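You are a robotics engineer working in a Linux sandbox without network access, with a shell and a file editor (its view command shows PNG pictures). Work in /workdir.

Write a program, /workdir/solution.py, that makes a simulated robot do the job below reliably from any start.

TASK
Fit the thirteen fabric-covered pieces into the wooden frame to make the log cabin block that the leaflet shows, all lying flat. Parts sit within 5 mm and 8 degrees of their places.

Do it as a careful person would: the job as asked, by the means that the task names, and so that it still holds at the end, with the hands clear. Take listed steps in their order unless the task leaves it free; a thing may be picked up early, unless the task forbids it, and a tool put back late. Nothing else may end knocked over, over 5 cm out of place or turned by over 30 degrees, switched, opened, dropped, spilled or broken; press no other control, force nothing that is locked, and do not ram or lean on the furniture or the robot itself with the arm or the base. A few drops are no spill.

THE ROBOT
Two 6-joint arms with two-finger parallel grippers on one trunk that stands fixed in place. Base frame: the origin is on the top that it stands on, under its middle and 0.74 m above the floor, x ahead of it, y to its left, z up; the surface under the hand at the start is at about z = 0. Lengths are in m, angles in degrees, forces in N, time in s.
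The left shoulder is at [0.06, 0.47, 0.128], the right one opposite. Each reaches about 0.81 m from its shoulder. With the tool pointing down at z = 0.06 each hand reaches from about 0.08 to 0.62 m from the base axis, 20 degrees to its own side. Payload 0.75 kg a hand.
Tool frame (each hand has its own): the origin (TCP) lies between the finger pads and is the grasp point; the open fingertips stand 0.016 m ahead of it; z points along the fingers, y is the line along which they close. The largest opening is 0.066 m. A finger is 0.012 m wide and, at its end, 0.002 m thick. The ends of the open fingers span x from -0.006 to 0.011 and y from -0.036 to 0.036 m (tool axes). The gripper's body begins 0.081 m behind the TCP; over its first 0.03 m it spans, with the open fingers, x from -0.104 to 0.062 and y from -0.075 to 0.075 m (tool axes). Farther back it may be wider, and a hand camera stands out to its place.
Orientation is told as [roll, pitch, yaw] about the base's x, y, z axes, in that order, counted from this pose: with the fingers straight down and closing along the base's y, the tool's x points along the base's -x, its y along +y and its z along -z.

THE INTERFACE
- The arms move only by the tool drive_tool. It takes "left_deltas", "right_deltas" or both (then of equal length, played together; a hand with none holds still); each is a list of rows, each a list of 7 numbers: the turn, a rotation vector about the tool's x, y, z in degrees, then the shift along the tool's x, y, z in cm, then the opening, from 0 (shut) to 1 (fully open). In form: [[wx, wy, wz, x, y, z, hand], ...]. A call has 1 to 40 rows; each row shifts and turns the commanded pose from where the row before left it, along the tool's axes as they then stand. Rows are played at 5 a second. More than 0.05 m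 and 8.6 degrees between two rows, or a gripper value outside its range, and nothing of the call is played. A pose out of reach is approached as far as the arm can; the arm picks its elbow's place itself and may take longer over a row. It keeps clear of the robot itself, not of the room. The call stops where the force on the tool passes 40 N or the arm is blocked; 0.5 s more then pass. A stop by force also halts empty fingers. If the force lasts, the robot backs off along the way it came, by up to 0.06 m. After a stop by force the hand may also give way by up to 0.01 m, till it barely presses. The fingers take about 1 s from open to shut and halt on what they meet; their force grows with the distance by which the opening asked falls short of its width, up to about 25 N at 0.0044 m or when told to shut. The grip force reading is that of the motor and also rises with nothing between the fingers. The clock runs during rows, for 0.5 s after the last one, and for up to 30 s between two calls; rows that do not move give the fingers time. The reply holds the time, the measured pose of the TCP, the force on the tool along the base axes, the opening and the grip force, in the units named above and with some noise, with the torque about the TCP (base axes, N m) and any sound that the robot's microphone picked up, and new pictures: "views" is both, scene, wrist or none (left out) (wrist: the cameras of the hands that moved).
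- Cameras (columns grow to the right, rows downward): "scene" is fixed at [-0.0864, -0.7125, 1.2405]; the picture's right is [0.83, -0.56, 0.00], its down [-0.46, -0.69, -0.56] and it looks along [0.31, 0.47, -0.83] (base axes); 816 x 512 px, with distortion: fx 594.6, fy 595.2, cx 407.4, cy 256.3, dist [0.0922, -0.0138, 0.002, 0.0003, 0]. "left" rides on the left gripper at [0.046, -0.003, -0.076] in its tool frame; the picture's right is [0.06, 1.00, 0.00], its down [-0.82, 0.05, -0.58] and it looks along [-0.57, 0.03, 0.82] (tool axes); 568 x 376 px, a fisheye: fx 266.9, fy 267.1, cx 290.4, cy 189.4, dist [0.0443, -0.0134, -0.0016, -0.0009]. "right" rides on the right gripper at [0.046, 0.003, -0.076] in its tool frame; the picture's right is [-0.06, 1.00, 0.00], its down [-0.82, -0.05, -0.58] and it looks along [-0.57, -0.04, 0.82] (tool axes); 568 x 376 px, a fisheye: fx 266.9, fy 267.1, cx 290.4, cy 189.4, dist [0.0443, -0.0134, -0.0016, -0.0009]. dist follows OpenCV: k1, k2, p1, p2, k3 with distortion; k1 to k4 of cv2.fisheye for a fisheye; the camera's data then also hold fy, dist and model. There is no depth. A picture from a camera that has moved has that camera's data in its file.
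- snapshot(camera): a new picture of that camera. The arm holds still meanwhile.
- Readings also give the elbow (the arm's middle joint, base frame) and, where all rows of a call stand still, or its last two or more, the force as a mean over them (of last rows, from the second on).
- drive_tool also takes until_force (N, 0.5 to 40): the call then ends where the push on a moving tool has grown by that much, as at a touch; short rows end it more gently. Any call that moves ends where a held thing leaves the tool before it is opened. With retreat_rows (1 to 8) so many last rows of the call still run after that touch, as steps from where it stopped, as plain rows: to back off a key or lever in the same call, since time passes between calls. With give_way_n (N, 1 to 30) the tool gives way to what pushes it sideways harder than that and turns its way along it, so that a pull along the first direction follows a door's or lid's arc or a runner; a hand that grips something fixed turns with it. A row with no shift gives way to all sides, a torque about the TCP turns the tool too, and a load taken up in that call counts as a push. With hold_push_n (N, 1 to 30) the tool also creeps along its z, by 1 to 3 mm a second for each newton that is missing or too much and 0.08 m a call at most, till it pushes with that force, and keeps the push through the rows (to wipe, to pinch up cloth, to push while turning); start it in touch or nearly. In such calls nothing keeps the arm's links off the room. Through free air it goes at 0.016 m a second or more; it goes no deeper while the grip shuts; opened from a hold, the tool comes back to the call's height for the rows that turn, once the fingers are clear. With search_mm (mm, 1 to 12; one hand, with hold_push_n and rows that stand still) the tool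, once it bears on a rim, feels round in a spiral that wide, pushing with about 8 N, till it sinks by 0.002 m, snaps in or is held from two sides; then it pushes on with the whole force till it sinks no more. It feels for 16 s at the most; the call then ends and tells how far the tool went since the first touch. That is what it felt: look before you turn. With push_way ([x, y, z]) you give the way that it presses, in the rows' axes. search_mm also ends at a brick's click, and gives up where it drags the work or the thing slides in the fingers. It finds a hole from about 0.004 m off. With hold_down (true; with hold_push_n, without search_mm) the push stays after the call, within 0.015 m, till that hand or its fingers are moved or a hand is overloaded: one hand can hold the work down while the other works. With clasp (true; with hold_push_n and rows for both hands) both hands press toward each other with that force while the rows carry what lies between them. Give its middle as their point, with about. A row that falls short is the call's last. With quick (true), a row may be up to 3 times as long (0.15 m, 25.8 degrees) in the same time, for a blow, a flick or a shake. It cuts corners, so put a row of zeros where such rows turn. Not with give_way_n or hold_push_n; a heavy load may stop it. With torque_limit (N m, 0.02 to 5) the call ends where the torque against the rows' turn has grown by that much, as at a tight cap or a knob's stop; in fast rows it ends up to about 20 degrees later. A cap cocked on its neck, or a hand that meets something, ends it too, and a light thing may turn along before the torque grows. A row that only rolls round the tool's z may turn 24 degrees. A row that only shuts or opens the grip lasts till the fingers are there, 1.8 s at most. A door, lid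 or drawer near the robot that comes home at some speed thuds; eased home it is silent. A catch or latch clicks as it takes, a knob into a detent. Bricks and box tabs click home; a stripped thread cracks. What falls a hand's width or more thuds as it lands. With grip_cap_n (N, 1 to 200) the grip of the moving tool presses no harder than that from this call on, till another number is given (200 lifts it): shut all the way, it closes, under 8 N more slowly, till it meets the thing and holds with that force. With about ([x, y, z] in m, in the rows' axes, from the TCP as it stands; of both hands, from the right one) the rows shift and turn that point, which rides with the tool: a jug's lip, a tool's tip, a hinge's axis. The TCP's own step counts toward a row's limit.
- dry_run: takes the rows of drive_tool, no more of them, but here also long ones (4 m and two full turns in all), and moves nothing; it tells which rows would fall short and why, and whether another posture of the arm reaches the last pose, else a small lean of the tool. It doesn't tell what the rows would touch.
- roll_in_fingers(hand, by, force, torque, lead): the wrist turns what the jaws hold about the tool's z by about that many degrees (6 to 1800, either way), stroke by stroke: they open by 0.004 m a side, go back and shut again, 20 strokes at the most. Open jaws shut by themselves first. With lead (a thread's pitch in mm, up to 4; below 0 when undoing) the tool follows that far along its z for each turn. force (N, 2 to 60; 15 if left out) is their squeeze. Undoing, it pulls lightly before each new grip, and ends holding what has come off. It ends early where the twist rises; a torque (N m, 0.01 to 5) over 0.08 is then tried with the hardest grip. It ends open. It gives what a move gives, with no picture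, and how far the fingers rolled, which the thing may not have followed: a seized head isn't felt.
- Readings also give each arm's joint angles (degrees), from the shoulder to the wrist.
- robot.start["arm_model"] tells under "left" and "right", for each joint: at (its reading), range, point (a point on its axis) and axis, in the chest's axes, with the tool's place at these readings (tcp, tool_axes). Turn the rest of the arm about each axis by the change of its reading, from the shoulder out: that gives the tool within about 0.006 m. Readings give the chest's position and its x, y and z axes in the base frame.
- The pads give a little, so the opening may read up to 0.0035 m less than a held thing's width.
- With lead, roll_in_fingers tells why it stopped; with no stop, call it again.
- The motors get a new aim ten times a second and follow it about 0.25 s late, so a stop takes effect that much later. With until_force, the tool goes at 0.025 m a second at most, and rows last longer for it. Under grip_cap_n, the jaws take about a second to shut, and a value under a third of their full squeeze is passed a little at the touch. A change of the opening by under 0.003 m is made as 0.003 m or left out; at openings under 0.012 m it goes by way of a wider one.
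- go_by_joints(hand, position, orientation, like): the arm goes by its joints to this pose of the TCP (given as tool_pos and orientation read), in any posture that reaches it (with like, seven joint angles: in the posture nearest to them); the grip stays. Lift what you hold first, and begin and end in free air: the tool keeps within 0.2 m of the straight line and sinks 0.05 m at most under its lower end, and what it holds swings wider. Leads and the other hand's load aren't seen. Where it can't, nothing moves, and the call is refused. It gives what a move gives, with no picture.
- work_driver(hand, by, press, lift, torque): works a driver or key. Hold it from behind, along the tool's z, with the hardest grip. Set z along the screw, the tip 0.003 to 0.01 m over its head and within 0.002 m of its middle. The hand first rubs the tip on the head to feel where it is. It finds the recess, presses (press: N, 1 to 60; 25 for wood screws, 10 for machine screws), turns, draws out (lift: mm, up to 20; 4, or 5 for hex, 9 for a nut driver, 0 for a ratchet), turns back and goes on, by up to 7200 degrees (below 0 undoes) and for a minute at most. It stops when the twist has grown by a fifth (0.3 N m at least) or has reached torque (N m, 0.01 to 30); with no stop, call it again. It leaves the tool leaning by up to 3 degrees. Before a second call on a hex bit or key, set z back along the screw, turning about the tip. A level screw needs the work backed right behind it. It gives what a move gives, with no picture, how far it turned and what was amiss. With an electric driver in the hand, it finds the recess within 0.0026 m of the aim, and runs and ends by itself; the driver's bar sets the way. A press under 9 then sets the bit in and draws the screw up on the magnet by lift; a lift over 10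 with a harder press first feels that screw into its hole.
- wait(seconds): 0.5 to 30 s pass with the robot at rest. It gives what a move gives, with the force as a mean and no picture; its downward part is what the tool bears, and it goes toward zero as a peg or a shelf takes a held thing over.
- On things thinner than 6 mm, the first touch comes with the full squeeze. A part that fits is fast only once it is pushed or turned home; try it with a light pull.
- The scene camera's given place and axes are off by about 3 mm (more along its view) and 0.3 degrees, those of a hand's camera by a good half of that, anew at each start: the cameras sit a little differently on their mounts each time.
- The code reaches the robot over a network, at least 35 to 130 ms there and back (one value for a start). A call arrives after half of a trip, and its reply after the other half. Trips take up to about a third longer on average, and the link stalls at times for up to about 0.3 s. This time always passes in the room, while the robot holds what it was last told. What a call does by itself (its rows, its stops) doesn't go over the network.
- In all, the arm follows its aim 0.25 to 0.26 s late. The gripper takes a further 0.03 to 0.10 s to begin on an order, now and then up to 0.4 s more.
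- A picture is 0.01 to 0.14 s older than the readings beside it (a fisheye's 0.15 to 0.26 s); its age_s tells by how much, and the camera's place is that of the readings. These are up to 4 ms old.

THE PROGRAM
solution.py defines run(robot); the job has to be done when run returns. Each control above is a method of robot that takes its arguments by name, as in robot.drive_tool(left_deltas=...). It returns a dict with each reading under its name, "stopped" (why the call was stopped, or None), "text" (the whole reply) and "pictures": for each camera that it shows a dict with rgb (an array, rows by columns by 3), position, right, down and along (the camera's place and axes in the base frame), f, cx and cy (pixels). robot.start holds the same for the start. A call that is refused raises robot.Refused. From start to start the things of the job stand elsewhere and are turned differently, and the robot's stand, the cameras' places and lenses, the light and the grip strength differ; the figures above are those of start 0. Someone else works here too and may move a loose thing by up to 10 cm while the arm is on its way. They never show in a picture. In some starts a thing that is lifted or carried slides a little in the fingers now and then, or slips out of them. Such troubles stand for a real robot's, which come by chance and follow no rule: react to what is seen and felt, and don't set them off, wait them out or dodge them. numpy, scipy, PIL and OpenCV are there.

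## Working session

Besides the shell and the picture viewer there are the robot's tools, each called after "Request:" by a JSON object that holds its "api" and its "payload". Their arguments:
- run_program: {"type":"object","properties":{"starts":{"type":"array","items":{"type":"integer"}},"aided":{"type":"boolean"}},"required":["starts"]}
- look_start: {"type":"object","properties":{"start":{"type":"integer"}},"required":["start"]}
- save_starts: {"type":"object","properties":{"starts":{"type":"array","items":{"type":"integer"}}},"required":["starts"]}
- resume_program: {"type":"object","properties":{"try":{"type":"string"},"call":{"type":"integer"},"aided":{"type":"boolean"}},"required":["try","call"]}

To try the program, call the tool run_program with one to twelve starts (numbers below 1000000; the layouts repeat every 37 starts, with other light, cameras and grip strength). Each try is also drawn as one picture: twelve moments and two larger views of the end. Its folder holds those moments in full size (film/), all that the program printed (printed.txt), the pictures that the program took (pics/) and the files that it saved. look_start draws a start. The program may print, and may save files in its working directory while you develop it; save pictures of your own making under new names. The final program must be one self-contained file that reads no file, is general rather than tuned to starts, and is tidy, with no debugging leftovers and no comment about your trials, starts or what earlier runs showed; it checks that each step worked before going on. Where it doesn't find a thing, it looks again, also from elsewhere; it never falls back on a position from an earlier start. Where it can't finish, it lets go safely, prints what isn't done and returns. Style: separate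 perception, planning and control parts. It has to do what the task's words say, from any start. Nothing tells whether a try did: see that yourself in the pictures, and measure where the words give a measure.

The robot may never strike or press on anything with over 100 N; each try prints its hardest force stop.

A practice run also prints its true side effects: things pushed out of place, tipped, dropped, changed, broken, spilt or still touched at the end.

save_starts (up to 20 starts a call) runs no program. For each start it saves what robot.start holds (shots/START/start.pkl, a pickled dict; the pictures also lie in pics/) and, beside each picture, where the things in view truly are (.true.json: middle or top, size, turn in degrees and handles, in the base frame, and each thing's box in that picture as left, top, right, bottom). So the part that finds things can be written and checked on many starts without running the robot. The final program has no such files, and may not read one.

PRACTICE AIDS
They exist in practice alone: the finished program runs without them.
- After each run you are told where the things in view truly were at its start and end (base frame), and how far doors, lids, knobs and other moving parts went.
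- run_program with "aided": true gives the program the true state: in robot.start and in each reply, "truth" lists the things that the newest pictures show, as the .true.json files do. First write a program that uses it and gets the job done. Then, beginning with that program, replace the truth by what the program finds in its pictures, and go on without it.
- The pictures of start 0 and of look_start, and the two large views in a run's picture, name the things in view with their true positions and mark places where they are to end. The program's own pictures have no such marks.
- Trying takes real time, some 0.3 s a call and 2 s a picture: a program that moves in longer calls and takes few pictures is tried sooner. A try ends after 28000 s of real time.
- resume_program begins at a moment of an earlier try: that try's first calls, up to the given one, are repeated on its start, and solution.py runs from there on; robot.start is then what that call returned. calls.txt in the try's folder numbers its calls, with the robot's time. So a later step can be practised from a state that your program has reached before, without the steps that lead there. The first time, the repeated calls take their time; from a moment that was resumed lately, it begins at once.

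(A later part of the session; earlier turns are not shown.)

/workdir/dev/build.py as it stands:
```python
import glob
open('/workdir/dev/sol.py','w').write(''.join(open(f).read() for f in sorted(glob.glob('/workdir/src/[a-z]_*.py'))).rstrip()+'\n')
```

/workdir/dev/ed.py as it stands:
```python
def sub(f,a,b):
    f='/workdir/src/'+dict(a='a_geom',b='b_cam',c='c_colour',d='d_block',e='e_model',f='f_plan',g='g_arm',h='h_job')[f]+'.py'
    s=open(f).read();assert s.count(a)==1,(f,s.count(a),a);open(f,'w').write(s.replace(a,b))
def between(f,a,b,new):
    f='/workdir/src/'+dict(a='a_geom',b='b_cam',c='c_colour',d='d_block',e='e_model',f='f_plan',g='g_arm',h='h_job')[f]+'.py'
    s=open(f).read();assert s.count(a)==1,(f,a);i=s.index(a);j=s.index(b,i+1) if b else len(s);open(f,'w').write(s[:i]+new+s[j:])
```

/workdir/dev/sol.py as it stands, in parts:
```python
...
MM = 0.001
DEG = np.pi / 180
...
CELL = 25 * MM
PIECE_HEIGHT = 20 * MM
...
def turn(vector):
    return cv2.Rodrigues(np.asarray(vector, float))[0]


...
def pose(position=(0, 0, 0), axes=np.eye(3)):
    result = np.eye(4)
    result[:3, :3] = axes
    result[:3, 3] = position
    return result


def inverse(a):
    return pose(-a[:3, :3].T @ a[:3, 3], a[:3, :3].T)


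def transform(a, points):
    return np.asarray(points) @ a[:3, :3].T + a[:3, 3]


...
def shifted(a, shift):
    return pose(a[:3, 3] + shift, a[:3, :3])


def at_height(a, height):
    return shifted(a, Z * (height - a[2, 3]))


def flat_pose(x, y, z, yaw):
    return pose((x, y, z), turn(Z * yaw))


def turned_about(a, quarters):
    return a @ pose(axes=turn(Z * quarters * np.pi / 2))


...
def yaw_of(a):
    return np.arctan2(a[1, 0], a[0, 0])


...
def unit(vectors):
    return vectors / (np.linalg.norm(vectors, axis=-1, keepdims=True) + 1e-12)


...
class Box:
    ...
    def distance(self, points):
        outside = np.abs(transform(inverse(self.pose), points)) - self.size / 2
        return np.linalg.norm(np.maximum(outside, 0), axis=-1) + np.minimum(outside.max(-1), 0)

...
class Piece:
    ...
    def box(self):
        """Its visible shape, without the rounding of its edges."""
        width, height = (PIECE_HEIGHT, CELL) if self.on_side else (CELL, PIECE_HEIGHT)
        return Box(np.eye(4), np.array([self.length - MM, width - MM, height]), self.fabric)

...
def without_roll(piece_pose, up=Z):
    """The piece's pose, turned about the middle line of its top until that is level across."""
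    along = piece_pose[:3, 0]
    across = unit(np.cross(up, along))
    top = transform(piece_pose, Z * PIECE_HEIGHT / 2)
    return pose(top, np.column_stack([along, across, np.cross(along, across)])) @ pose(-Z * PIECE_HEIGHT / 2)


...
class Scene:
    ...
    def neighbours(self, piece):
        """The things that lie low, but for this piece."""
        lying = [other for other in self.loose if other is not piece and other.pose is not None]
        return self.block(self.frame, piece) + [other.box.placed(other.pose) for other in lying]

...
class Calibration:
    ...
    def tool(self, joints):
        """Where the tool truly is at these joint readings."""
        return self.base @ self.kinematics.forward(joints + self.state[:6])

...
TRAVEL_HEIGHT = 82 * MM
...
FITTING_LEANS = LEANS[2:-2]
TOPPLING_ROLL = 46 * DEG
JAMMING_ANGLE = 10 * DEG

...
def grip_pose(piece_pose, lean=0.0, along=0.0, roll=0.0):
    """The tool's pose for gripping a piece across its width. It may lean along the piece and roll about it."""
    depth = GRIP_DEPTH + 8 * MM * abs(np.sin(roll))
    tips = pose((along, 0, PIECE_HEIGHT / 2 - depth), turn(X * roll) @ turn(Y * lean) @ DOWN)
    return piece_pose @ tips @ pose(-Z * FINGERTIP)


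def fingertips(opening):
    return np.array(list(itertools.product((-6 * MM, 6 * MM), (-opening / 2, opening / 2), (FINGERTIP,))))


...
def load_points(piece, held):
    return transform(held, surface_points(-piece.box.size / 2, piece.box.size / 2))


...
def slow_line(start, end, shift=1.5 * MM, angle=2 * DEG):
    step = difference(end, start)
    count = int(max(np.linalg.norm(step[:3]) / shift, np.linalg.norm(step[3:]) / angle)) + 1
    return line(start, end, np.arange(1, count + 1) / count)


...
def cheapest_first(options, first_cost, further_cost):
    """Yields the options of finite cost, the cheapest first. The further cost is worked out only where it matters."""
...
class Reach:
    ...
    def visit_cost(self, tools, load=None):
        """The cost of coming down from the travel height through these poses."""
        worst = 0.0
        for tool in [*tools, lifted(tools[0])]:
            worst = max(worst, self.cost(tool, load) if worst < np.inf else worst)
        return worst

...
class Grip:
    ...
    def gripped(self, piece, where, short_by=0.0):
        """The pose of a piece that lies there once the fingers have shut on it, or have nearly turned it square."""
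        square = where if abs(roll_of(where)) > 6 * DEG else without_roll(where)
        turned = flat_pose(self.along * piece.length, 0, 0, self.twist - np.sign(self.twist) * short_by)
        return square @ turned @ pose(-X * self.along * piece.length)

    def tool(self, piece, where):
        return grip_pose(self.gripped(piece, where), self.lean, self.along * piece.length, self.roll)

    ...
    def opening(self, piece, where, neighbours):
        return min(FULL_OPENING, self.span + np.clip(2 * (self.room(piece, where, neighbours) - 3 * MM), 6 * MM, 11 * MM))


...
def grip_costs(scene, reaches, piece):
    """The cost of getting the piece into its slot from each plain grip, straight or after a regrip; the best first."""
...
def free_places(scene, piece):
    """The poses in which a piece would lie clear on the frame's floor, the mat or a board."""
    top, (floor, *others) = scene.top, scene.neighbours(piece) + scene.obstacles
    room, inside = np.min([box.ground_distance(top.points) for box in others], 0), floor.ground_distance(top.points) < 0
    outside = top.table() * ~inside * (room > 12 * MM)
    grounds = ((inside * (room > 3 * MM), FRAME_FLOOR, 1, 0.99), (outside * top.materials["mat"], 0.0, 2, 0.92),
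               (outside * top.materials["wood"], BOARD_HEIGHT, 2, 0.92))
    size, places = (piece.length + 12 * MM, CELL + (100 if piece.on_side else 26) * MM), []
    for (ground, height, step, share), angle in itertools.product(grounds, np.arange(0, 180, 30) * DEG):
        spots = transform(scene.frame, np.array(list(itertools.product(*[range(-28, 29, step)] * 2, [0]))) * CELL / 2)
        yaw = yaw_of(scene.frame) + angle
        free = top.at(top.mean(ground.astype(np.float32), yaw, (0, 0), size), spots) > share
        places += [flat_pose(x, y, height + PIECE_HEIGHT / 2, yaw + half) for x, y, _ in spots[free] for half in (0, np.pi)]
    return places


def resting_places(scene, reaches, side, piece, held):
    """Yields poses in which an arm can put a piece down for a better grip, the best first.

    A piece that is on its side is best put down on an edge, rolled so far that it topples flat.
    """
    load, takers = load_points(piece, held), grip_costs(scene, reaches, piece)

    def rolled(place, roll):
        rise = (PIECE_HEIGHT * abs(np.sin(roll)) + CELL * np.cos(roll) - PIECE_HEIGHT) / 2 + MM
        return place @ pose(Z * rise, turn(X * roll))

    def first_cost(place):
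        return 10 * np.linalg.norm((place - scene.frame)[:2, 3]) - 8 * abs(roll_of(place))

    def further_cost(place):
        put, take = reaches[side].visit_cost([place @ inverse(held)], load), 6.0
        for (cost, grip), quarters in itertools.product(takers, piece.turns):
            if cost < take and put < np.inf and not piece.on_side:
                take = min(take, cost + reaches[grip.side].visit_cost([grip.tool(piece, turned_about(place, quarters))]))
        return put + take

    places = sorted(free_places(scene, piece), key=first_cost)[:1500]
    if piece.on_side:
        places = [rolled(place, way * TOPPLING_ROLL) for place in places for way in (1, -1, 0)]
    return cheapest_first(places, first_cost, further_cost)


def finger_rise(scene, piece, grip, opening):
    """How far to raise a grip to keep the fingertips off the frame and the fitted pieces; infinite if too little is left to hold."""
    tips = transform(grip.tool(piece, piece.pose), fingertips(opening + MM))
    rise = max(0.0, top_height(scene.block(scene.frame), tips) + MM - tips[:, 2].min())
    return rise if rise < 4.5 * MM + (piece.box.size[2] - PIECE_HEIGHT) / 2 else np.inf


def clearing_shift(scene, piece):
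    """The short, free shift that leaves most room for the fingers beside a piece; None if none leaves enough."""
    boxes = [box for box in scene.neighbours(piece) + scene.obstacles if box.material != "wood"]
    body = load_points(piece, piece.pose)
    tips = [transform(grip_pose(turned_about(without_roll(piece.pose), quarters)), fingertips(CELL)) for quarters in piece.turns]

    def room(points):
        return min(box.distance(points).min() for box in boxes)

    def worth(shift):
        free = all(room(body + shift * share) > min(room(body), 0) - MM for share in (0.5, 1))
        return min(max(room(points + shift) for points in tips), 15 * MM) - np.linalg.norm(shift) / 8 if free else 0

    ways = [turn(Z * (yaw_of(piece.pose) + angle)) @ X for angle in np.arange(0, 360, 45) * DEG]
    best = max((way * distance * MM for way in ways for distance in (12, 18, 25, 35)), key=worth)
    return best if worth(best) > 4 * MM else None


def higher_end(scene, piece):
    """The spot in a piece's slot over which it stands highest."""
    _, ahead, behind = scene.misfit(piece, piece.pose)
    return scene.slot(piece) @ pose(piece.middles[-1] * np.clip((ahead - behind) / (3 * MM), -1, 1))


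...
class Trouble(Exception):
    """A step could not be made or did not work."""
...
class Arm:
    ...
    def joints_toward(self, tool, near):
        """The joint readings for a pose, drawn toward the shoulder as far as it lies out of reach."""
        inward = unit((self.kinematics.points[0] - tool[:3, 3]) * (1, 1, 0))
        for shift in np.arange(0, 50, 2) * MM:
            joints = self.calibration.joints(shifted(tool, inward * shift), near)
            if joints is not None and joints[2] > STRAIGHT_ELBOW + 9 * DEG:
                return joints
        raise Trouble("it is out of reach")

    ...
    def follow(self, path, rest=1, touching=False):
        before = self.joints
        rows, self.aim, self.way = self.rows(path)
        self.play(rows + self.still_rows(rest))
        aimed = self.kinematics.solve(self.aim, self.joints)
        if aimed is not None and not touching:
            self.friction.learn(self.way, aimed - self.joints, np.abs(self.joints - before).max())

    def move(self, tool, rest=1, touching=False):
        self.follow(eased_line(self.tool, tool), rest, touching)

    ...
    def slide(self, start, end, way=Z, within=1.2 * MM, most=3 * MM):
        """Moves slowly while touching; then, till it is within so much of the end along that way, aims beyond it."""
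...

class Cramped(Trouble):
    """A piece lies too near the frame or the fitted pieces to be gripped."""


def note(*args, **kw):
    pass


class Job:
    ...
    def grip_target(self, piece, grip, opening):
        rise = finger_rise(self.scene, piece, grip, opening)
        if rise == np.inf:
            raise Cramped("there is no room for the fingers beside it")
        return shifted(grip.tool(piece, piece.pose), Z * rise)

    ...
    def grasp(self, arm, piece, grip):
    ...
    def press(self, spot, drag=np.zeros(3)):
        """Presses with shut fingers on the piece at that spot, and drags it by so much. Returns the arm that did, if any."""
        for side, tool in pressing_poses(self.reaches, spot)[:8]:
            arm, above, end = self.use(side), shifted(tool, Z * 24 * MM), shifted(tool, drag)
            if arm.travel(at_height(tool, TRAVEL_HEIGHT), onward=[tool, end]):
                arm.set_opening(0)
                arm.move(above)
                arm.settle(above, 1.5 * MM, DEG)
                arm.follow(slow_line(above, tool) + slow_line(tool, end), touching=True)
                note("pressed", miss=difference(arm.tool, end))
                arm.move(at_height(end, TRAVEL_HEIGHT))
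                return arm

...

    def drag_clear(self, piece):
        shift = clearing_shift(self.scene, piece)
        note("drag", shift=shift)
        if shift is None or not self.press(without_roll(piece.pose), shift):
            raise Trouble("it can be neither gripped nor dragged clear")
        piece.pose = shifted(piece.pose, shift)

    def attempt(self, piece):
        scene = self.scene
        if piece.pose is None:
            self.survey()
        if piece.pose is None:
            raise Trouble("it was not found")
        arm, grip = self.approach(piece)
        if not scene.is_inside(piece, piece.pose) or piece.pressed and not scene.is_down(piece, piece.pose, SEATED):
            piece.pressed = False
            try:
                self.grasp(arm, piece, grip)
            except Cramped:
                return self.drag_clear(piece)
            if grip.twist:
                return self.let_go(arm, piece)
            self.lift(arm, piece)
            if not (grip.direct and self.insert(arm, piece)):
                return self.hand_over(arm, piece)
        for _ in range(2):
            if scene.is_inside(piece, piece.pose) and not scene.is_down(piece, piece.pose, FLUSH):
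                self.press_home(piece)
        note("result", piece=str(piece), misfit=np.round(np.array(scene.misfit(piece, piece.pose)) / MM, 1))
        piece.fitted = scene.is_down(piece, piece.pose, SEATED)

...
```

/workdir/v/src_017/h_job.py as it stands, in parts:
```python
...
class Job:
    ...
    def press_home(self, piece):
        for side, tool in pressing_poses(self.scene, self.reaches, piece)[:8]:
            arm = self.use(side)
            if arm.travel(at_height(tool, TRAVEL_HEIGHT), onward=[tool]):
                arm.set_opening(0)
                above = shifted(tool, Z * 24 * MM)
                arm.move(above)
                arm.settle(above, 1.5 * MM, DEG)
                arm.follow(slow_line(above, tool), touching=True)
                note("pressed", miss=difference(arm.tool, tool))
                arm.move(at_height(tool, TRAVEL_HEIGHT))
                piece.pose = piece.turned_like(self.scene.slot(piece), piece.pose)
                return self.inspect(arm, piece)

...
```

```bash
cd /workdir/dev; cat > e71.py <<'E'
from ed import *
sub('f','TOPPLING_ROLL = 46 * DEG\n','')
sub('f','CELL + (100 if piece.on_side else 26) * MM)','CELL + (70 if piece.on_side else 26) * MM)')
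sub('f','flat_pose(x, y, height + PIECE_HEIGHT / 2, yaw + half)','flat_pose(x, y, height + piece.box.size[2] / 2, yaw + half)')
between('f','def resting_places(','def finger_rise(','''def resting_places(scene, reaches, side, piece, held):
    """Yields poses in which an arm can put a piece down for a better grip, the best first."""
    load, takers = load_points(piece, held), grip_costs(scene, reaches, piece)

    def first_cost(place):
        return 10 * np.linalg.norm((place - scene.frame)[:2, 3])

    def further_cost(place):
        put, take = reaches[side].visit_cost([place @ inverse(held)], load), 6.0
        for (cost, grip), quarters in itertools.product(takers, piece.turns):
            if cost < take and put < np.inf:
                take = min(take, cost + reaches[grip.side].visit_cost([grip.tool(piece, turned_about(place, quarters))]))
        return put + take

    return cheapest_first(sorted(free_places(scene, piece), key=first_cost)[:1500], first_cost, further_cost)


''')
between('f','def clearing_shift(','def higher_end(','''def plan_drag(scene, piece):
    """Where to press on a piece and how to drag it, so that the fingers have most room beside it; None if there is no way.

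    A flat piece is held back from its leading edge and slides. One on its side is pressed near that edge and topples.
    """
    boxes = [box for box in scene.neighbours(piece) + scene.obstacles if box.material != "wood"]
    level, body = without_roll(piece.pose), load_points(piece, piece.pose)
    tips = [transform(grip_pose(turned_about(level, quarters)), fingertips(CELL)) for quarters in piece.turns]

    def room(points):
        return min(box.distance(points).min() for box in boxes)

    def worth(shift):
        free = all(room(body + shift * share) > min(room(body), 0) - MM for share in (0.5, 1))
        return min(max(room(points + shift) for points in tips), 15 * MM) - np.linalg.norm(shift) / 10 if free else 0

    angles, distances, lead = ((90, 270), (26,), 6) if piece.on_side else (range(0, 360, 45), (12, 18, 25, 35), -3)
    shift = max((turn(Z * (yaw_of(level) + angle * DEG)) @ X * distance * MM for angle in angles for distance in distances), key=worth)
    spot = shifted(level, unit(shift) * lead * MM + Z * ((piece.box.size[2] - PIECE_HEIGHT) / 2 + 2.5 * MM))
    return (spot, shift) if worth(shift) > 4 * MM else None


''')
between('h','    def drag_clear(','    def attempt(','''    def drag(self, piece):
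        """Drags a flat piece clear of its neighbours, or topples one that is on its side; returns whether it could."""
        plan = plan_drag(self.scene, piece)
        note("drag", shift=plan and np.round(plan[1] / MM), side=piece.on_side)
        if plan is None or not self.press(*plan):
            return False
        piece.pose, piece.on_side = shifted(piece.pose, plan[1] * 0.9), False
        return True

''')
sub('h','''            try:
                self.grasp(arm, piece, grip)
            except Cramped:
                return self.drag_clear(piece)
''','''            if (piece.on_side or not has_room(scene, piece, grip)) and self.drag(piece):
                return
            self.grasp(arm, piece, grip)
''')
sub('h','''class Cramped(Trouble):
    """A piece lies too near the frame or the fitted pieces to be gripped."""


''','')
sub('h','raise Cramped(','raise Trouble(')
sub('f','def plan_drag(','''def has_room(scene, piece, grip):
    return finger_rise(scene, piece, grip, grip.opening(piece, piece.pose, scene.neighbours(piece))) < np.inf


def plan_drag(''')
sub('h','''            if piece.on_side:
                piece.on_side = False
                arm.move(arm.tool @ pose(-Z * 25 * MM), rest=0)
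''','')
sub('h','''                arm.follow(slow_line(above, tool) + slow_line(tool, end), touching=True)
''','''                arm.follow(slow_line(above, tool), touching=True)
                if drag.any():
                    arm.slide(tool, end, unit(drag), within=2 * MM, most=8 * MM)
''')
sub('h','arm.move(at_height(end, TRAVEL_HEIGHT))','arm.move(at_height(arm.tool, TRAVEL_HEIGHT))')
E
python3 e71.py && python3 build.py && sed -n '/def press(self/,/def free_hands/p' sol.py
```

```text
    def press(self, spot, drag=np.zeros(3)):
        """Presses with shut fingers on the piece at that spot, and drags it by so much. Returns the arm that did, if any."""
        for side, tool in pressing_poses(self.reaches, spot)[:8]:
            arm, above, end = self.use(side), shifted(tool, Z * 24 * MM), shifted(tool, drag)
            if arm.travel(at_height(tool, TRAVEL_HEIGHT), onward=[tool, end]):
                arm.set_opening(0)
                arm.move(above)
                arm.settle(above, 1.5 * MM, DEG)
                arm.follow(slow_line(above, tool), touching=True)
                if drag.any():
                    arm.slide(tool, end, unit(drag), within=2 * MM, most=8 * MM)
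                note("pressed", miss=difference(arm.tool, end))
                arm.move(at_height(arm.tool, TRAVEL_HEIGHT))
                return arm

    def press_home(self, piece):
        piece.pressed = True
        arm = self.press(higher_end(self.scene, piece))
        if arm:
            piece.pose = piece.turned_like(self.scene.slot(piece), piece.pose)
            self.inspect(arm, piece)

    def drag(self, piece):
        """Drags a flat piece clear of its neighbours, or topples one that is on its side; returns whether it could."""
        plan = plan_drag(self.scene, piece)
        note("drag", shift=plan and np.round(plan[1] / MM), side=piece.on_side)
        if plan is None or not self.press(*plan):
            return False
        piece.pose, piece.on_side = shifted(piece.pose, plan[1] * 0.9), False
        return True

    def attempt(self, piece):
        scene = self.scene
        if piece.pose is None:
            self.survey()
        if piece.pose is None:
            raise Trouble("it was not found")
        arm, grip = self.approach(piece)
        if not scene.is_inside(piece, piece.pose) or piece.pressed and not scene.is_down(piece, piece.pose, SEATED):
            piece.pressed = False
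            if (piece.on_side or not has_room(scene, piece, grip)) and self.drag(piece):
                return
            self.grasp(arm, piece, grip)
            if grip.twist:
                return self.let_go(arm, piece)
            self.lift(arm, piece)
            if not (grip.direct and self.insert(arm, piece)):
                return self.hand_over(arm, piece)
        for _ in range(2):
            if scene.is_inside(piece, piece.pose) and not scene.is_down(piece, piece.pose, FLUSH):
                self.press_home(piece)
        note("result", piece=str(piece), misfit=np.round(np.array(scene.misfit(piece, piece.pose)) / MM, 1))
        piece.fitted = scene.is_down(piece, piece.pose, SEATED)

    def free_hands(self):
```

```bash
cd /workdir; ls; wc -l src/*.py; cat solution.py; ls runs | tail -5
```

```text
dev
pics
runs
shots
solution.py
src
start0
v
  104 src/a_geom.py
  153 src/b_cam.py
  249 src/c_colour.py
  423 src/d_block.py
  130 src/e_model.py
  381 src/f_plan.py
  174 src/g_arm.py
  364 src/h_job.py
 1978 total
import sys; sys.path.insert(0,'/workdir/dev'); import wrap,sol
from sol import *
def todo(job):
    p=job.scene.loose[0];job.in_work=p
    job.approach(p)
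    s=clearing_shift(job.scene,p);sol.note('shift',s=s,side=p.on_side)
    for s in (np.array([-.028,0,0]),np.array([.0,.02,0]),np.array([.02,0,0]),np.array([-.02,0,0])):
        job.free_hands()
        job.press(without_roll(p.pose),s);p.pose=shifted(p.pose,s*.8)
        job.free_hands();job.approach(p);sol.note('now',at=np.round(p.pose[:3,3]/MM),side=p.on_side)
def run(robot):
    wrap.resume(robot,'/workdir/runs/017_start27/state697.pkl',todo)
017_start29
017_start31
017_start32
018_start28
019_start27
```

```bash
cd /workdir; cat src/a_geom.py src/b_cam.py src/c_colour.py
```

```text
"""Fits the thirteen pieces of a log cabin block into their frame.

All poses are 4x4 matrices in the axes of the cutting mat's printed grid. The
hand cameras locate themselves on that grid, which corrects the arms' readings.
"""
import heapq
import itertools
from dataclasses import dataclass, replace

import cv2
import numpy as np
from scipy.spatial import cKDTree
from scipy.spatial.transform import Rotation

MM = 0.001
DEG = np.pi / 180
X, Y, Z = np.eye(3)

GRID_PITCH = 25.4 * MM
GRID_HEIGHT = 0.6 * MM
CELL = 25 * MM
PIECE_HEIGHT = 20 * MM
PADDING = 0.5 * MM
BOARD_HEIGHT = 6 * MM
FRAME_OUTER = 211 * MM
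FRAME_INNER = 176 * MM
FRAME_HEIGHT = 20 * MM
FRAME_FLOOR = 10 * MM
FINGERTIP = 16 * MM
FULL_OPENING = 66 * MM


# ---------------------------------------------------------------------------
# Geometry
# ---------------------------------------------------------------------------

def turn(vector):
    return cv2.Rodrigues(np.asarray(vector, float))[0]


def turn_vector(matrix):
    return Rotation.from_matrix(matrix).as_rotvec()


def pose(position=(0, 0, 0), axes=np.eye(3)):
    result = np.eye(4)
    result[:3, :3] = axes
    result[:3, 3] = position
    return result


def inverse(a):
    return pose(-a[:3, :3].T @ a[:3, 3], a[:3, :3].T)


def transform(a, points):
    return np.asarray(points) @ a[:3, :3].T + a[:3, 3]


def difference(a, b):
    """The shift and the turn, along the common axes, that take pose b to pose a."""
    return np.r_[a[:3, 3] - b[:3, 3], turn_vector(a[:3, :3] @ b[:3, :3].T)]


def nudged(a, step):
    return pose(a[:3, 3] + step[:3], turn(step[3:]) @ a[:3, :3])


def shifted(a, shift):
    return pose(a[:3, 3] + shift, a[:3, :3])


def at_height(a, height):
    return shifted(a, Z * (height - a[2, 3]))


def flat_pose(x, y, z, yaw):
    return pose((x, y, z), turn(Z * yaw))


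def turned_about(a, quarters):
    return a @ pose(axes=turn(Z * quarters * np.pi / 2))


def flattened(a):
    return flat_pose(*a[:2, 3], 0, yaw_of(a))


def yaw_of(a):
    return np.arctan2(a[1, 0], a[0, 0])


def roll_of(a):
    return np.arctan2(a[2, 1], a[2, 2])


def wrapped(value, period=2 * np.pi):
    return (value + period / 2) % period - period / 2


def unit(vectors):
    return vectors / (np.linalg.norm(vectors, axis=-1, keepdims=True) + 1e-12)


# ---------------------------------------------------------------------------
# Perception: cameras and the mat's grid
# ---------------------------------------------------------------------------

class View:
    """A hand camera's fisheye picture and the pose it was taken from."""

    def __init__(self, picture):
        axes = np.column_stack([picture["right"], picture["down"], picture["along"]])
        self.pose = pose(picture["position"], Rotation.from_matrix(axes).as_matrix())
        self.focal = np.array([picture["f"], picture["fy"]])
        self.centre = np.array([picture["cx"], picture["cy"]])
        self.lens = np.r_[np.asarray(picture["dist"])[::-1], 1.0]
        self.rgb = np.ascontiguousarray(picture["rgb"], np.uint8)
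        self.smooth = cv2.GaussianBlur(self.rgb.astype(np.float32), (0, 0), 0.7)
        self.materials = self.open = None

    def project(self, points):
        local = (np.asarray(points) - self.pose[:3, 3]) @ self.pose[:3, :3]
        radius = np.hypot(local[..., 0], local[..., 1]) + 1e-12
        angle = np.minimum(np.arctan2(radius, local[..., 2]), 1.5)
        scale = angle * np.polyval(self.lens, angle ** 2) / radius
        return local[..., :2] * scale[..., None] * self.focal + self.centre

    def rays(self, pixels):
        plane = (np.asarray(pixels, float) - self.centre) / self.focal
        radius = np.linalg.norm(plane, axis=-1, keepdims=True) + 1e-12
        angle = radius
        for _ in range(6):
            angle = radius / np.polyval(self.lens, angle ** 2)
        local = np.concatenate([plane * np.sin(angle) / radius, np.cos(angle)], -1)
        return local @ self.pose[:3, :3].T

    def mask_fingers(self, mount, gap):
        """Marks what the fingers hide. mount: the camera's pose in the tool's axes."""
        height, width = self.rgb.shape[:2]
        pixels = np.dstack(np.meshgrid(np.arange(0, width, 2), np.arange(0, height, 2)))
        rays, (x, y, z) = self.rays(pixels) @ self.pose[:3, :3] @ mount[:3, :3].T, mount[:3, 3]
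        behind = np.maximum(-rays[..., 0], 1e-3)
        near_side, far_side = (np.abs(y + rays[..., 1] * (x - face) / behind) - gap / 2 for face in (7 * MM, -5 * MM))
        depth = z + rays[..., 2] * (x - 7 * MM) / behind
        fingers = (far_side > -1.2 * MM) & (depth < FINGERTIP + 7 * MM - 0.62 * np.clip(near_side, 0, 55 * MM))
        rim = np.linalg.norm((pixels - self.centre) / self.focal, axis=-1) > 1.08
        self.open = cv2.resize((~(fingers | rim)).astype(np.uint8), (width, height), interpolation=cv2.INTER_NEAREST)
        self.open[:3] = self.open[-3:] = self.open[:, :3] = self.open[:, -3:] = 0

    def shows(self, pixels):
        column, row = (np.clip(np.rint(pixels[..., k]), 0, self.open.shape[1 - k] - 1).astype(int) for k in (0, 1))
        return self.open[row, column] > 0


def sample(image, pixels):
    pixels = pixels.astype(np.float32)
    return cv2.remap(image, pixels[..., 0], pixels[..., 1], cv2.INTER_LINEAR, borderMode=cv2.BORDER_REPLICATE)


def mat_mask(rgb):
    red, green, blue = np.moveaxis(cv2.medianBlur(rgb, 7) + np.float32(4), -1, 0)
    mat = (green > 1.12 * red) & (green > 1.04 * blue) & (green > 40)
    return cv2.erode(mat.astype(np.uint8), np.ones((5, 5), np.uint8)) > 0


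def grid_line_points(rgb):
    """Pixels on the mat's printed lines, and each line's direction there."""
    light = cv2.GaussianBlur(np.log(rgb[..., :2].sum(-1, np.float32) + 8), (0, 0), 1.2)
    gx, gy = (cv2.Sobel(light, cv2.CV_32F, *order) / 8 for order in ((1, 0), (0, 1)))
    xx, yy, xy = (cv2.Sobel(light, cv2.CV_32F, *order) / 4 for order in ((2, 0), (0, 2), (1, 1)))
    spread = np.hypot((xx - yy) / 2, xy)
    across, along = (xx + yy) / 2 - spread, (xx + yy) / 2 + spread
    angle = 0.5 * np.arctan2(-2 * xy, yy - xx)
    normal = np.dstack([np.cos(angle), np.sin(angle)])
    crest = -normal * ((gx * normal[..., 0] + gy * normal[..., 1]) / np.minimum(across, -1e-6))[..., None]
    ridge = mat_mask(rgb) & (across < -0.004) & (np.abs(along) < -0.4 * across) & (np.abs(crest).max(-1) <= 0.5)
    ridge[:4] = ridge[-4:] = ridge[:, :4] = ridge[:, -4:] = False
    pixels = np.argwhere(ridge)[:, ::-1] + crest[ridge]
    if len(pixels) < 100:
        return pixels[:0], pixels[:0]
    weight = (ridge * -across).astype(np.float32)
    cos, sin = (cv2.GaussianBlur(weight * f(2 * angle), (0, 0), 2)[ridge] for f in (np.cos, np.sin))
    angle = 0.5 * np.arctan2(sin, cos)
    way = np.c_[-np.sin(angle), np.cos(angle)]
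    tree = cKDTree(pixels)
    straight, ends = np.ones(len(pixels), bool), []
    for reach in (6, -6):
        miss, other = tree.query(pixels + reach * way)
        straight &= (miss < 1.2) & (np.abs((way[other] * way).sum(1)) > 0.95)
        ends.append(pixels[other])
    return pixels[straight], unit(ends[0] - ends[1])[straight]


def square_to_grid(planes):
    """The turn that lays the lines' viewing planes along x and y, and the axis that crosses each line."""
    total = np.eye(3)
    for scale in (0.12, 0.08, 0.05, 0.035, 0.025, 0.02, 0.02):
        normals = planes @ total.T
        crossing = (np.abs(normals[:, 1]) > np.abs(normals[:, 0])).astype(int)
        way = np.eye(3)[1 - crossing]
        miss, slope = (normals * way).sum(1), np.cross(normals, way)
        weighted = slope.T / (1 + (miss / scale) ** 2) ** 2
        total = turn(-np.linalg.solve(weighted @ slope + 0.05 * np.eye(3), weighted @ miss)) @ total
    return total, crossing, np.abs(miss) < 0.12


def grid_phase(rays, crossing, height):
    """The tilt and the position at which the lines repeat most nearly at the grid's pitch."""
    thin = slice(None, None, max(1, len(rays) // 300))
    rays, crossing = rays[thin], crossing[thin]
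    heights = height + np.arange(-20, 20, 2) * MM
    best = (-1, None, None)
    for tilt in itertools.product(np.arange(-1.6, 1.7, 0.8) * DEG, repeat=2):
        tilted = turn(np.r_[tilt, 0])
        turned = rays @ tilted.T
        slope = turned[np.arange(len(rays)), crossing] / -turned[:, 2]
        waves = np.exp(2j * np.pi / GRID_PITCH * np.outer(heights, slope)) @ np.eye(2)[crossing]
        strength = np.abs(waves).sum(1)
        k = strength.argmax()
        if strength[k] > best[0]:
            best = strength[k], tilted, np.r_[-np.angle(waves[k]) / (2 * np.pi) * GRID_PITCH, heights[k]]
    return best[1:]


def locate_on_grid(view):
    """The camera's pose and its covariance, in the grid cell nearest to view.pose; None if the grid is unclear."""
    pixels, way = grid_line_points(view.rgb)
    rays = view.rays(pixels)
    steep = rays[:, 2] < -0.45
    if steep.sum() < 100:
        return None
    rays = rays[steep]
    total, crossing, fits = square_to_grid(unit(np.cross(rays, view.rays(pixels + way / 2)[steep])))
    rays, crossing = rays[fits], crossing[fits]
    if len(rays) < 100:
        return None
    tilt, place = grid_phase(rays @ total.T, crossing, view.pose[2, 3])
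    total, index = tilt @ total, np.arange(len(rays))
    for scale in (3, 2, 1.2, 0.8, 0.6, 0.5, 0.5, 0.5):
        turned = rays @ total.T
        reach = -place[2] / turned[:, 2:]
        line = np.round((place + turned * reach)[index, crossing] / GRID_PITCH) * GRID_PITCH
        planes = unit(np.eye(3)[crossing] * place[2] + np.outer(line - place[crossing], Z))
        miss = (planes * turned).sum(1) * view.focal[0]
        slope = np.c_[planes / reach, np.cross(turned, planes)] * view.focal[0]
        weighted = slope.T / (1 + (miss / scale) ** 2) ** 2
        information = weighted @ slope + 1e-3 * np.eye(6)
        step = -np.linalg.solve(information, weighted @ miss)
        place, total = place + step[:3], turn(step[3:]) @ total
    covariance = np.linalg.inv(information) * (1 + (600 / len(pixels)) ** 3)
    if np.mean(np.abs(miss) < 0.8) < 0.78 or np.diag(covariance)[:3].max() > (2.5 * MM) ** 2:
        return None
    place[:2] = view.pose[:2, 3] + wrapped(place[:2] - view.pose[:2, 3], GRID_PITCH)
    return pose(place + Z * GRID_HEIGHT, total @ view.pose[:3, :3]), covariance


# ---------------------------------------------------------------------------
# Perception: materials and outlines
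# ---------------------------------------------------------------------------

# Hue and its tolerance in degrees, and the least saturation, in log chroma about white.
HUES = {"blue": (127, 18, 0.19), "purple": (58, 9, 0.3), "pink": (31, 18, 0.12), "red": (1, 10, 0.2),
        "teal": (180, 14, 0.13), "yellow": (-85, 16, 0.37), "wood": (-77, 34, 0.11), "rail": (-29, 14, 0.16),
        "mat": (-140, 26, 0.2)}
WHITE_IN_PRINT = ("pink", "teal", "red")
WHITE_OVER_MAT = np.array([0.29, 0.0, 0.18])


def ramp(value, zero, one):
    return np.clip((value - zero) / (one - zero), 0, 1).astype(np.float32)


def mat_colour(rgb):
    """The mat's log colour, which serves as the camera's white balance; None if too little of it shows."""
    mat = mat_mask(rgb)
    return np.median(np.log(rgb[mat] + 4.0), 0) if mat.sum() > 4000 else None


def material_maps(rgb, mat):
    """For each material, how much each pixel looks like it, from 0 to 1."""
    log = np.log(cv2.GaussianBlur(rgb.astype(np.float32), (0, 0), 0.7) + 4) - mat.astype(np.float32)
    light = log.mean(-1)
    red, green, blue = np.moveaxis(log - WHITE_OVER_MAT.astype(np.float32), -1, 0)
    saturation, hue = np.hypot(red - green, blue - green), np.arctan2(blue - green, red - green) / DEG
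    lit = ramp(light, -1.3, -0.9)
    maps = {name: lit * ramp(saturation, 0.7 * least, 1.3 * least) * ramp(np.abs(wrapped(hue - aim, 360)), width + 3, width - 3)
            for name, (aim, width, least) in HUES.items()}
    maps["white"] = ramp(saturation + 0.04 * ramp(light, 0.1, 0.4), 0.16, 0.1) * ramp(light, -0.35, 0.05)
    maps["wood"] *= 1 - maps["yellow"]
    maps["ground"], maps["light"] = np.maximum(maps["mat"], maps["wood"]), 1.5 * light
    return maps


@dataclass
class Box:
    pose: np.ndarray
    size: np.ndarray
    material: str

    def edge_points(self, spacing):
        """Points along the twelve edges, and the edges' directions."""
        points, ways = [], []
        for axis in range(3):
            length = self.size[axis] - 5 * MM
            steps = np.linspace(-length / 2, length / 2, max(2, round(length / spacing) + 1))
            for signs in itertools.product((-0.5, 0.5), repeat=2):
                middle = np.insert(signs, axis, 0) * self.size
                points.append(middle + np.outer(steps, np.eye(3)[axis]))
                ways.append(np.tile(np.eye(3)[axis], (len(steps), 1)))
        return transform(self.pose, np.vstack(points)), np.vstack(ways) @ self.pose[:3, :3].T

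    def entry(self, origin, rays):
        """How far each ray goes before it enters the box (infinite if it misses), and the axis of that face."""
        origin, rays = transform(inverse(self.pose), origin), rays @ self.pose[:3, :3] + 1e-12
        first, second = (-self.size / 2 - origin) / rays, (self.size / 2 - origin) / rays
        near, leave = np.minimum(first, second), np.maximum(first, second).min(-1)
        enter = near.max(-1)
        return np.where((enter < leave) & (enter > 0), enter, np.inf), near.argmax(-1)

    def distance(self, points):
        outside = np.abs(transform(inverse(self.pose), points)) - self.size / 2
        return np.linalg.norm(np.maximum(outside, 0), axis=-1) + np.minimum(outside.max(-1), 0)

    def ground_distance(self, points):
        """The distance as seen from above, for a box that lies about level."""
        return self.distance(points * (1, 1, 0) + Z * self.pose[2, 3])

    def placed(self, parent):
        return Box(parent @ self.pose, self.size, self.material)


def cast(view, pixels, boxes):
    """The material first met behind each pixel, whether its face points up, and its distance."""
    rays = view.rays(pixels)
    material, upward, distance = np.full(len(rays), "ground", "U8"), np.zeros(len(rays)), np.full(len(rays), 9.0)
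    for box in boxes:
        reach, face = box.entry(view.pose[:3, 3], rays)
        nearer = reach < distance
        material[nearer], upward[nearer], distance[nearer] = box.material, np.abs(box.pose[2, face[nearer]]), reach[nearer]
    return material, upward > 0.7, distance


class Outline:
    """The borders between materials, and the creases, that a group of boxes would show in a view."""

    def __init__(self, view, boxes, where, others, spacing):
        self.view = view
        boxes = [box.placed(where) for box in boxes]
        points, ways = (np.vstack(part) for part in zip(*(box.edge_points(spacing) for box in boxes)))
        pixels = view.project(points)
        normals = unit(view.project(points + ways * MM) - pixels)[:, ::-1] * (1, -1)
        probes = pixels + np.array([0, -0.5, 0.5, -3.5, 3.5])[:, None, None] * normals
        material, top, distance = (part.reshape(5, -1) for part in cast(view, probes.reshape(-1, 2), [*boxes, *others]))
        seen = view.shows(pixels) & (distance[0] > np.linalg.norm(points - view.pose[:3, 3], axis=1) - MM)
        border = material[1] != material[2]
        keep = seen & (border | (top[1] != top[2])) & (material[1:3] == material[3:]).all(0)
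        self.trust = np.where((top[1:3] != top[3:]).any(0), 0.1, np.where(border & (top[1] | top[2]), 1, 0.4))[keep]
        self.sides = np.where(border, material[1:3], np.where(top[1:3], "light", ""))[:, keep].T
        points, self.pixels, self.normals = points[keep], pixels[keep], normals[keep]
        moves = [transform(nudged(where, step) @ inverse(where), points) for step in np.eye(6) * 1e-5]
        self.slope = np.array([((view.project(move) - self.pixels) * self.normals).sum(1) for move in moves]).T / 1e-5

    def across(self, offsets):
        return self.pixels[:, None] + self.normals[:, None] * offsets[:, None]

    def step_profile(self, reach, width):
        """For each point and whole-pixel offset, how well the materials change there as they should."""
        pixels = self.across(np.arange(-reach - width + 0.5, reach + width))
        maps, before = self.view.materials, np.zeros(pixels.shape[:2], np.float32)
        white = sample(maps["white"], pixels)
        for names, sign in zip(self.sides.T, (1, -1)):
            for name in set(names) - {""}:
                rows = names == name
                likeness = sample(maps[name], pixels[rows])
                before[rows] += sign * (np.maximum(likeness, 0.6 * white[rows]) if name in WHITE_IN_PRINT else likeness)
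        total = np.pad(np.cumsum(before, 1), ((0, 0), (1, 0)))
        return np.clip((2 * total[:, width:-width] - total[:, :-2 * width] - total[:, 2 * width:]) / width, -0.5, 1)

    def measure(self):
        """For each point: the offset of the sharpest change of colour, its weight, its say, and whether it is as foretold."""
        steps = np.arange(-3, 3.1, 0.5)
        colours = sample(self.view.smooth, self.across(steps))
        change = colours[:, -3:].mean(1) - colours[:, :3].mean(1)
        rate = np.einsum("nkc,nc->nk", colours[:, 2:] - colours[:, :-2], unit(change))
        rate = np.maximum(rate - 0.5 * rate.max(1, keepdims=True), 0) + 1e-6
        offsets = rate @ steps[1:-1] / rate.sum(1)
        match = ramp(self.step_profile(1, 3).max(1), 0.05, 0.4)
        weight = self.trust * match * ramp(np.linalg.norm(change, axis=1), 10, 40)
        return offsets, weight, self.trust, (match > 0.5) & (np.abs(offsets) < 1.2)


@dataclass
class Fit:
    pose: np.ndarray
    covariance: np.ndarray
    quality: float
    support: float
    likeness: float = 0.0


def search_outlines(outlines, spread, offset, rng):
    """The step that best lays the outlines on the pictures' borders, by the cross-entropy method."""
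    reach, prior = 24, np.linalg.inv(spread)
    profile = np.vstack([outline.step_profile(reach, 4) for outline in outlines])
    slope, trust = np.vstack([outline.slope for outline in outlines]), np.concatenate([outline.trust for outline in outlines])
    mean, scatter, index = offset, spread * 1.5, np.arange(len(slope))
    for _ in range(7):
        steps = mean + rng.standard_normal((1200, 6)) @ np.linalg.cholesky(scatter).T
        column = np.clip(np.rint(steps @ slope.T) + reach, 0, 2 * reach).astype(int)
        score = 80 * profile[index, column] @ trust / trust.sum() - 0.5 * (((steps - offset) @ prior) * (steps - offset)).sum(1)
        best = steps[np.argsort(-score)[:40]]
        mean, scatter = best.mean(0), 1.3 * np.cov(best.T) + 1e-3 * spread
    return mean


def on_table(shift, angle):
    """The spread of a thing that stands flat on the table."""
    return [shift, shift, 0.2 * MM, 0.1 * DEG, 0.1 * DEG, angle]


def fit_boxes(views, boxes, guess, spread, others=(), spacing=2.5 * MM):
    """Fits the pose of a rigid group of boxes. spread: the guess's deviations along its own axes."""
    own_axes = np.kron(np.eye(2), guess[:3, :3])
    spread = own_axes @ np.diag(np.square(spread)) @ own_axes.T
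    prior, rng, where = np.linalg.inv(spread), np.random.default_rng(0), guess
    for scale in (None, None, 2.0, 1.0, 0.7, 0.7):
        around = [box.placed(where @ inverse(guess)) for box in others]
        outlines = [Outline(view, boxes, where, around, spacing) for view in views]
        outlines = [outline for outline in outlines if len(outline.trust) >= 8]
        if not outlines:
            return Fit(guess, spread, 0.0, 0)
        if scale is None:
            where = nudged(where, search_outlines(outlines, spread, difference(guess, where), rng))
            continue
        offsets, weight, say, agrees = (np.concatenate(part) for part in zip(*(outline.measure() for outline in outlines)))
        slope = np.vstack([outline.slope for outline in outlines])
        weighted = slope.T * 2 * weight / (1 + (offsets / scale) ** 2)
        covariance = np.linalg.inv(weighted @ slope + prior)
        where = nudged(where, covariance @ (weighted @ offsets + prior @ difference(guess, where)))
    return Fit(where, covariance, say @ agrees / max(say.sum(), 10), weight @ agrees)


# ---------------------------------------------------------------------------
# Perception: the fabrics' prints
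# ---------------------------------------------------------------------------

def top_print(view, box):
    """The fine pattern on a box's top as from straight above, with shadows played down, and where the view shows it."""
    x, y = (np.arange(1.5 * MM - half, half - 1.5 * MM, 0.7 * MM) for half in box.size[:2] / 2)
    pixels = view.project(transform(box.pose, np.stack(np.broadcast_arrays(x[None], y[:, None], box.size[2] / 2), -1)))
    colour, shown = np.log(sample(view.smooth, pixels) + 20), view.shows(pixels).astype(np.float32)
    colour = (colour - 0.65 * colour.mean(-1, keepdims=True)) * shown[..., None]
    fine, coarse = (cv2.GaussianBlur(colour, (0, 0), width) / (cv2.GaussianBlur(shown, (0, 0), width)[..., None] + 1e-6) for width in (1, 3))
    return fine - coarse, cv2.erode(shown, np.ones((3, 3), np.uint8)) > 0


def match_prints(prints_of, box, spread, starts):
    """Moves a box until the two prints that prints_of(box) gives agree. Returns their likeness and its pose.

    It begins at the best of the starts. These and the spread are steps of its top along its own axes.
    """
    top, free = pose(Z * box.size[2] / 2), np.flatnonzero(spread)
    probes = np.diag(np.r_[np.full(3, 0.25 * MM), DEG, np.full(2, 0.4 * MM / box.size[0])])[free]
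    prior = np.diag(np.asarray(spread)[free] ** -2)

    def moved(step):
        return box.pose @ top @ pose(step[:3], turn(step[3:])) @ inverse(top)

    def compare(step, seen=None):
        (first, in_first), (second, in_second) = prints_of(replace(box, pose=moved(step)))
        seen = in_first & in_second if seen is None else seen
        return unit(first[seen].ravel()) - unit(second[seen].ravel()), seen

    def likeness(step):
        miss, seen = compare(step)
        return float(1 - miss @ miss / 2) * min(1, seen.sum() / 200)

    start = np.array(max(starts, key=likeness), float)
    step = start.copy()
    for _ in range(7):
        miss, seen = compare(step)
        slope = np.array([(compare(step + probe, seen)[0] - compare(step - probe, seen)[0]) / (2 * probe.sum()) for probe in probes])
        weighted = slope * seen.sum() / 50 / (miss @ miss + 0.02)
        step[free] -= np.linalg.solve(weighted @ slope.T + prior, weighted @ miss + prior @ (step - start)[free])
    return likeness(step), moved(step)


def match_top(views, box, roll, pitch):
    """Raises a box, and tilts it by about so much, until two views agree on its top. Returns their likeness and its pose."""
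    tilt = min(2 * pitch, 10 * MM / box.size[0])
    starts = itertools.product([0], [0], np.arange(-8, 23, 2) * MM, [0], (0, -tilt, tilt) if box.size[0] > 2 * CELL else [0], [0])
    likeness, where = match_prints(lambda moved: [top_print(view, moved) for view in views], box, [0, 0, 5 * MM, roll, pitch, 0], starts)
    return likeness, where @ pose(-Z * PADDING)


def track_print(view, box, known, spread, across=1):
    """Lays a box's known print on what a view shows near it. Returns their likeness and its pose.

    It is sought three steps each way along the box, and so many across it.
    """
    step = 4 / 3 * MM
    starts = itertools.product(np.arange(-3, 4) * step, np.arange(-across, across + 1) * step, *[[0]] * 4)
    return match_prints(lambda moved: (known, top_print(view, moved)), box, spread, starts)
```

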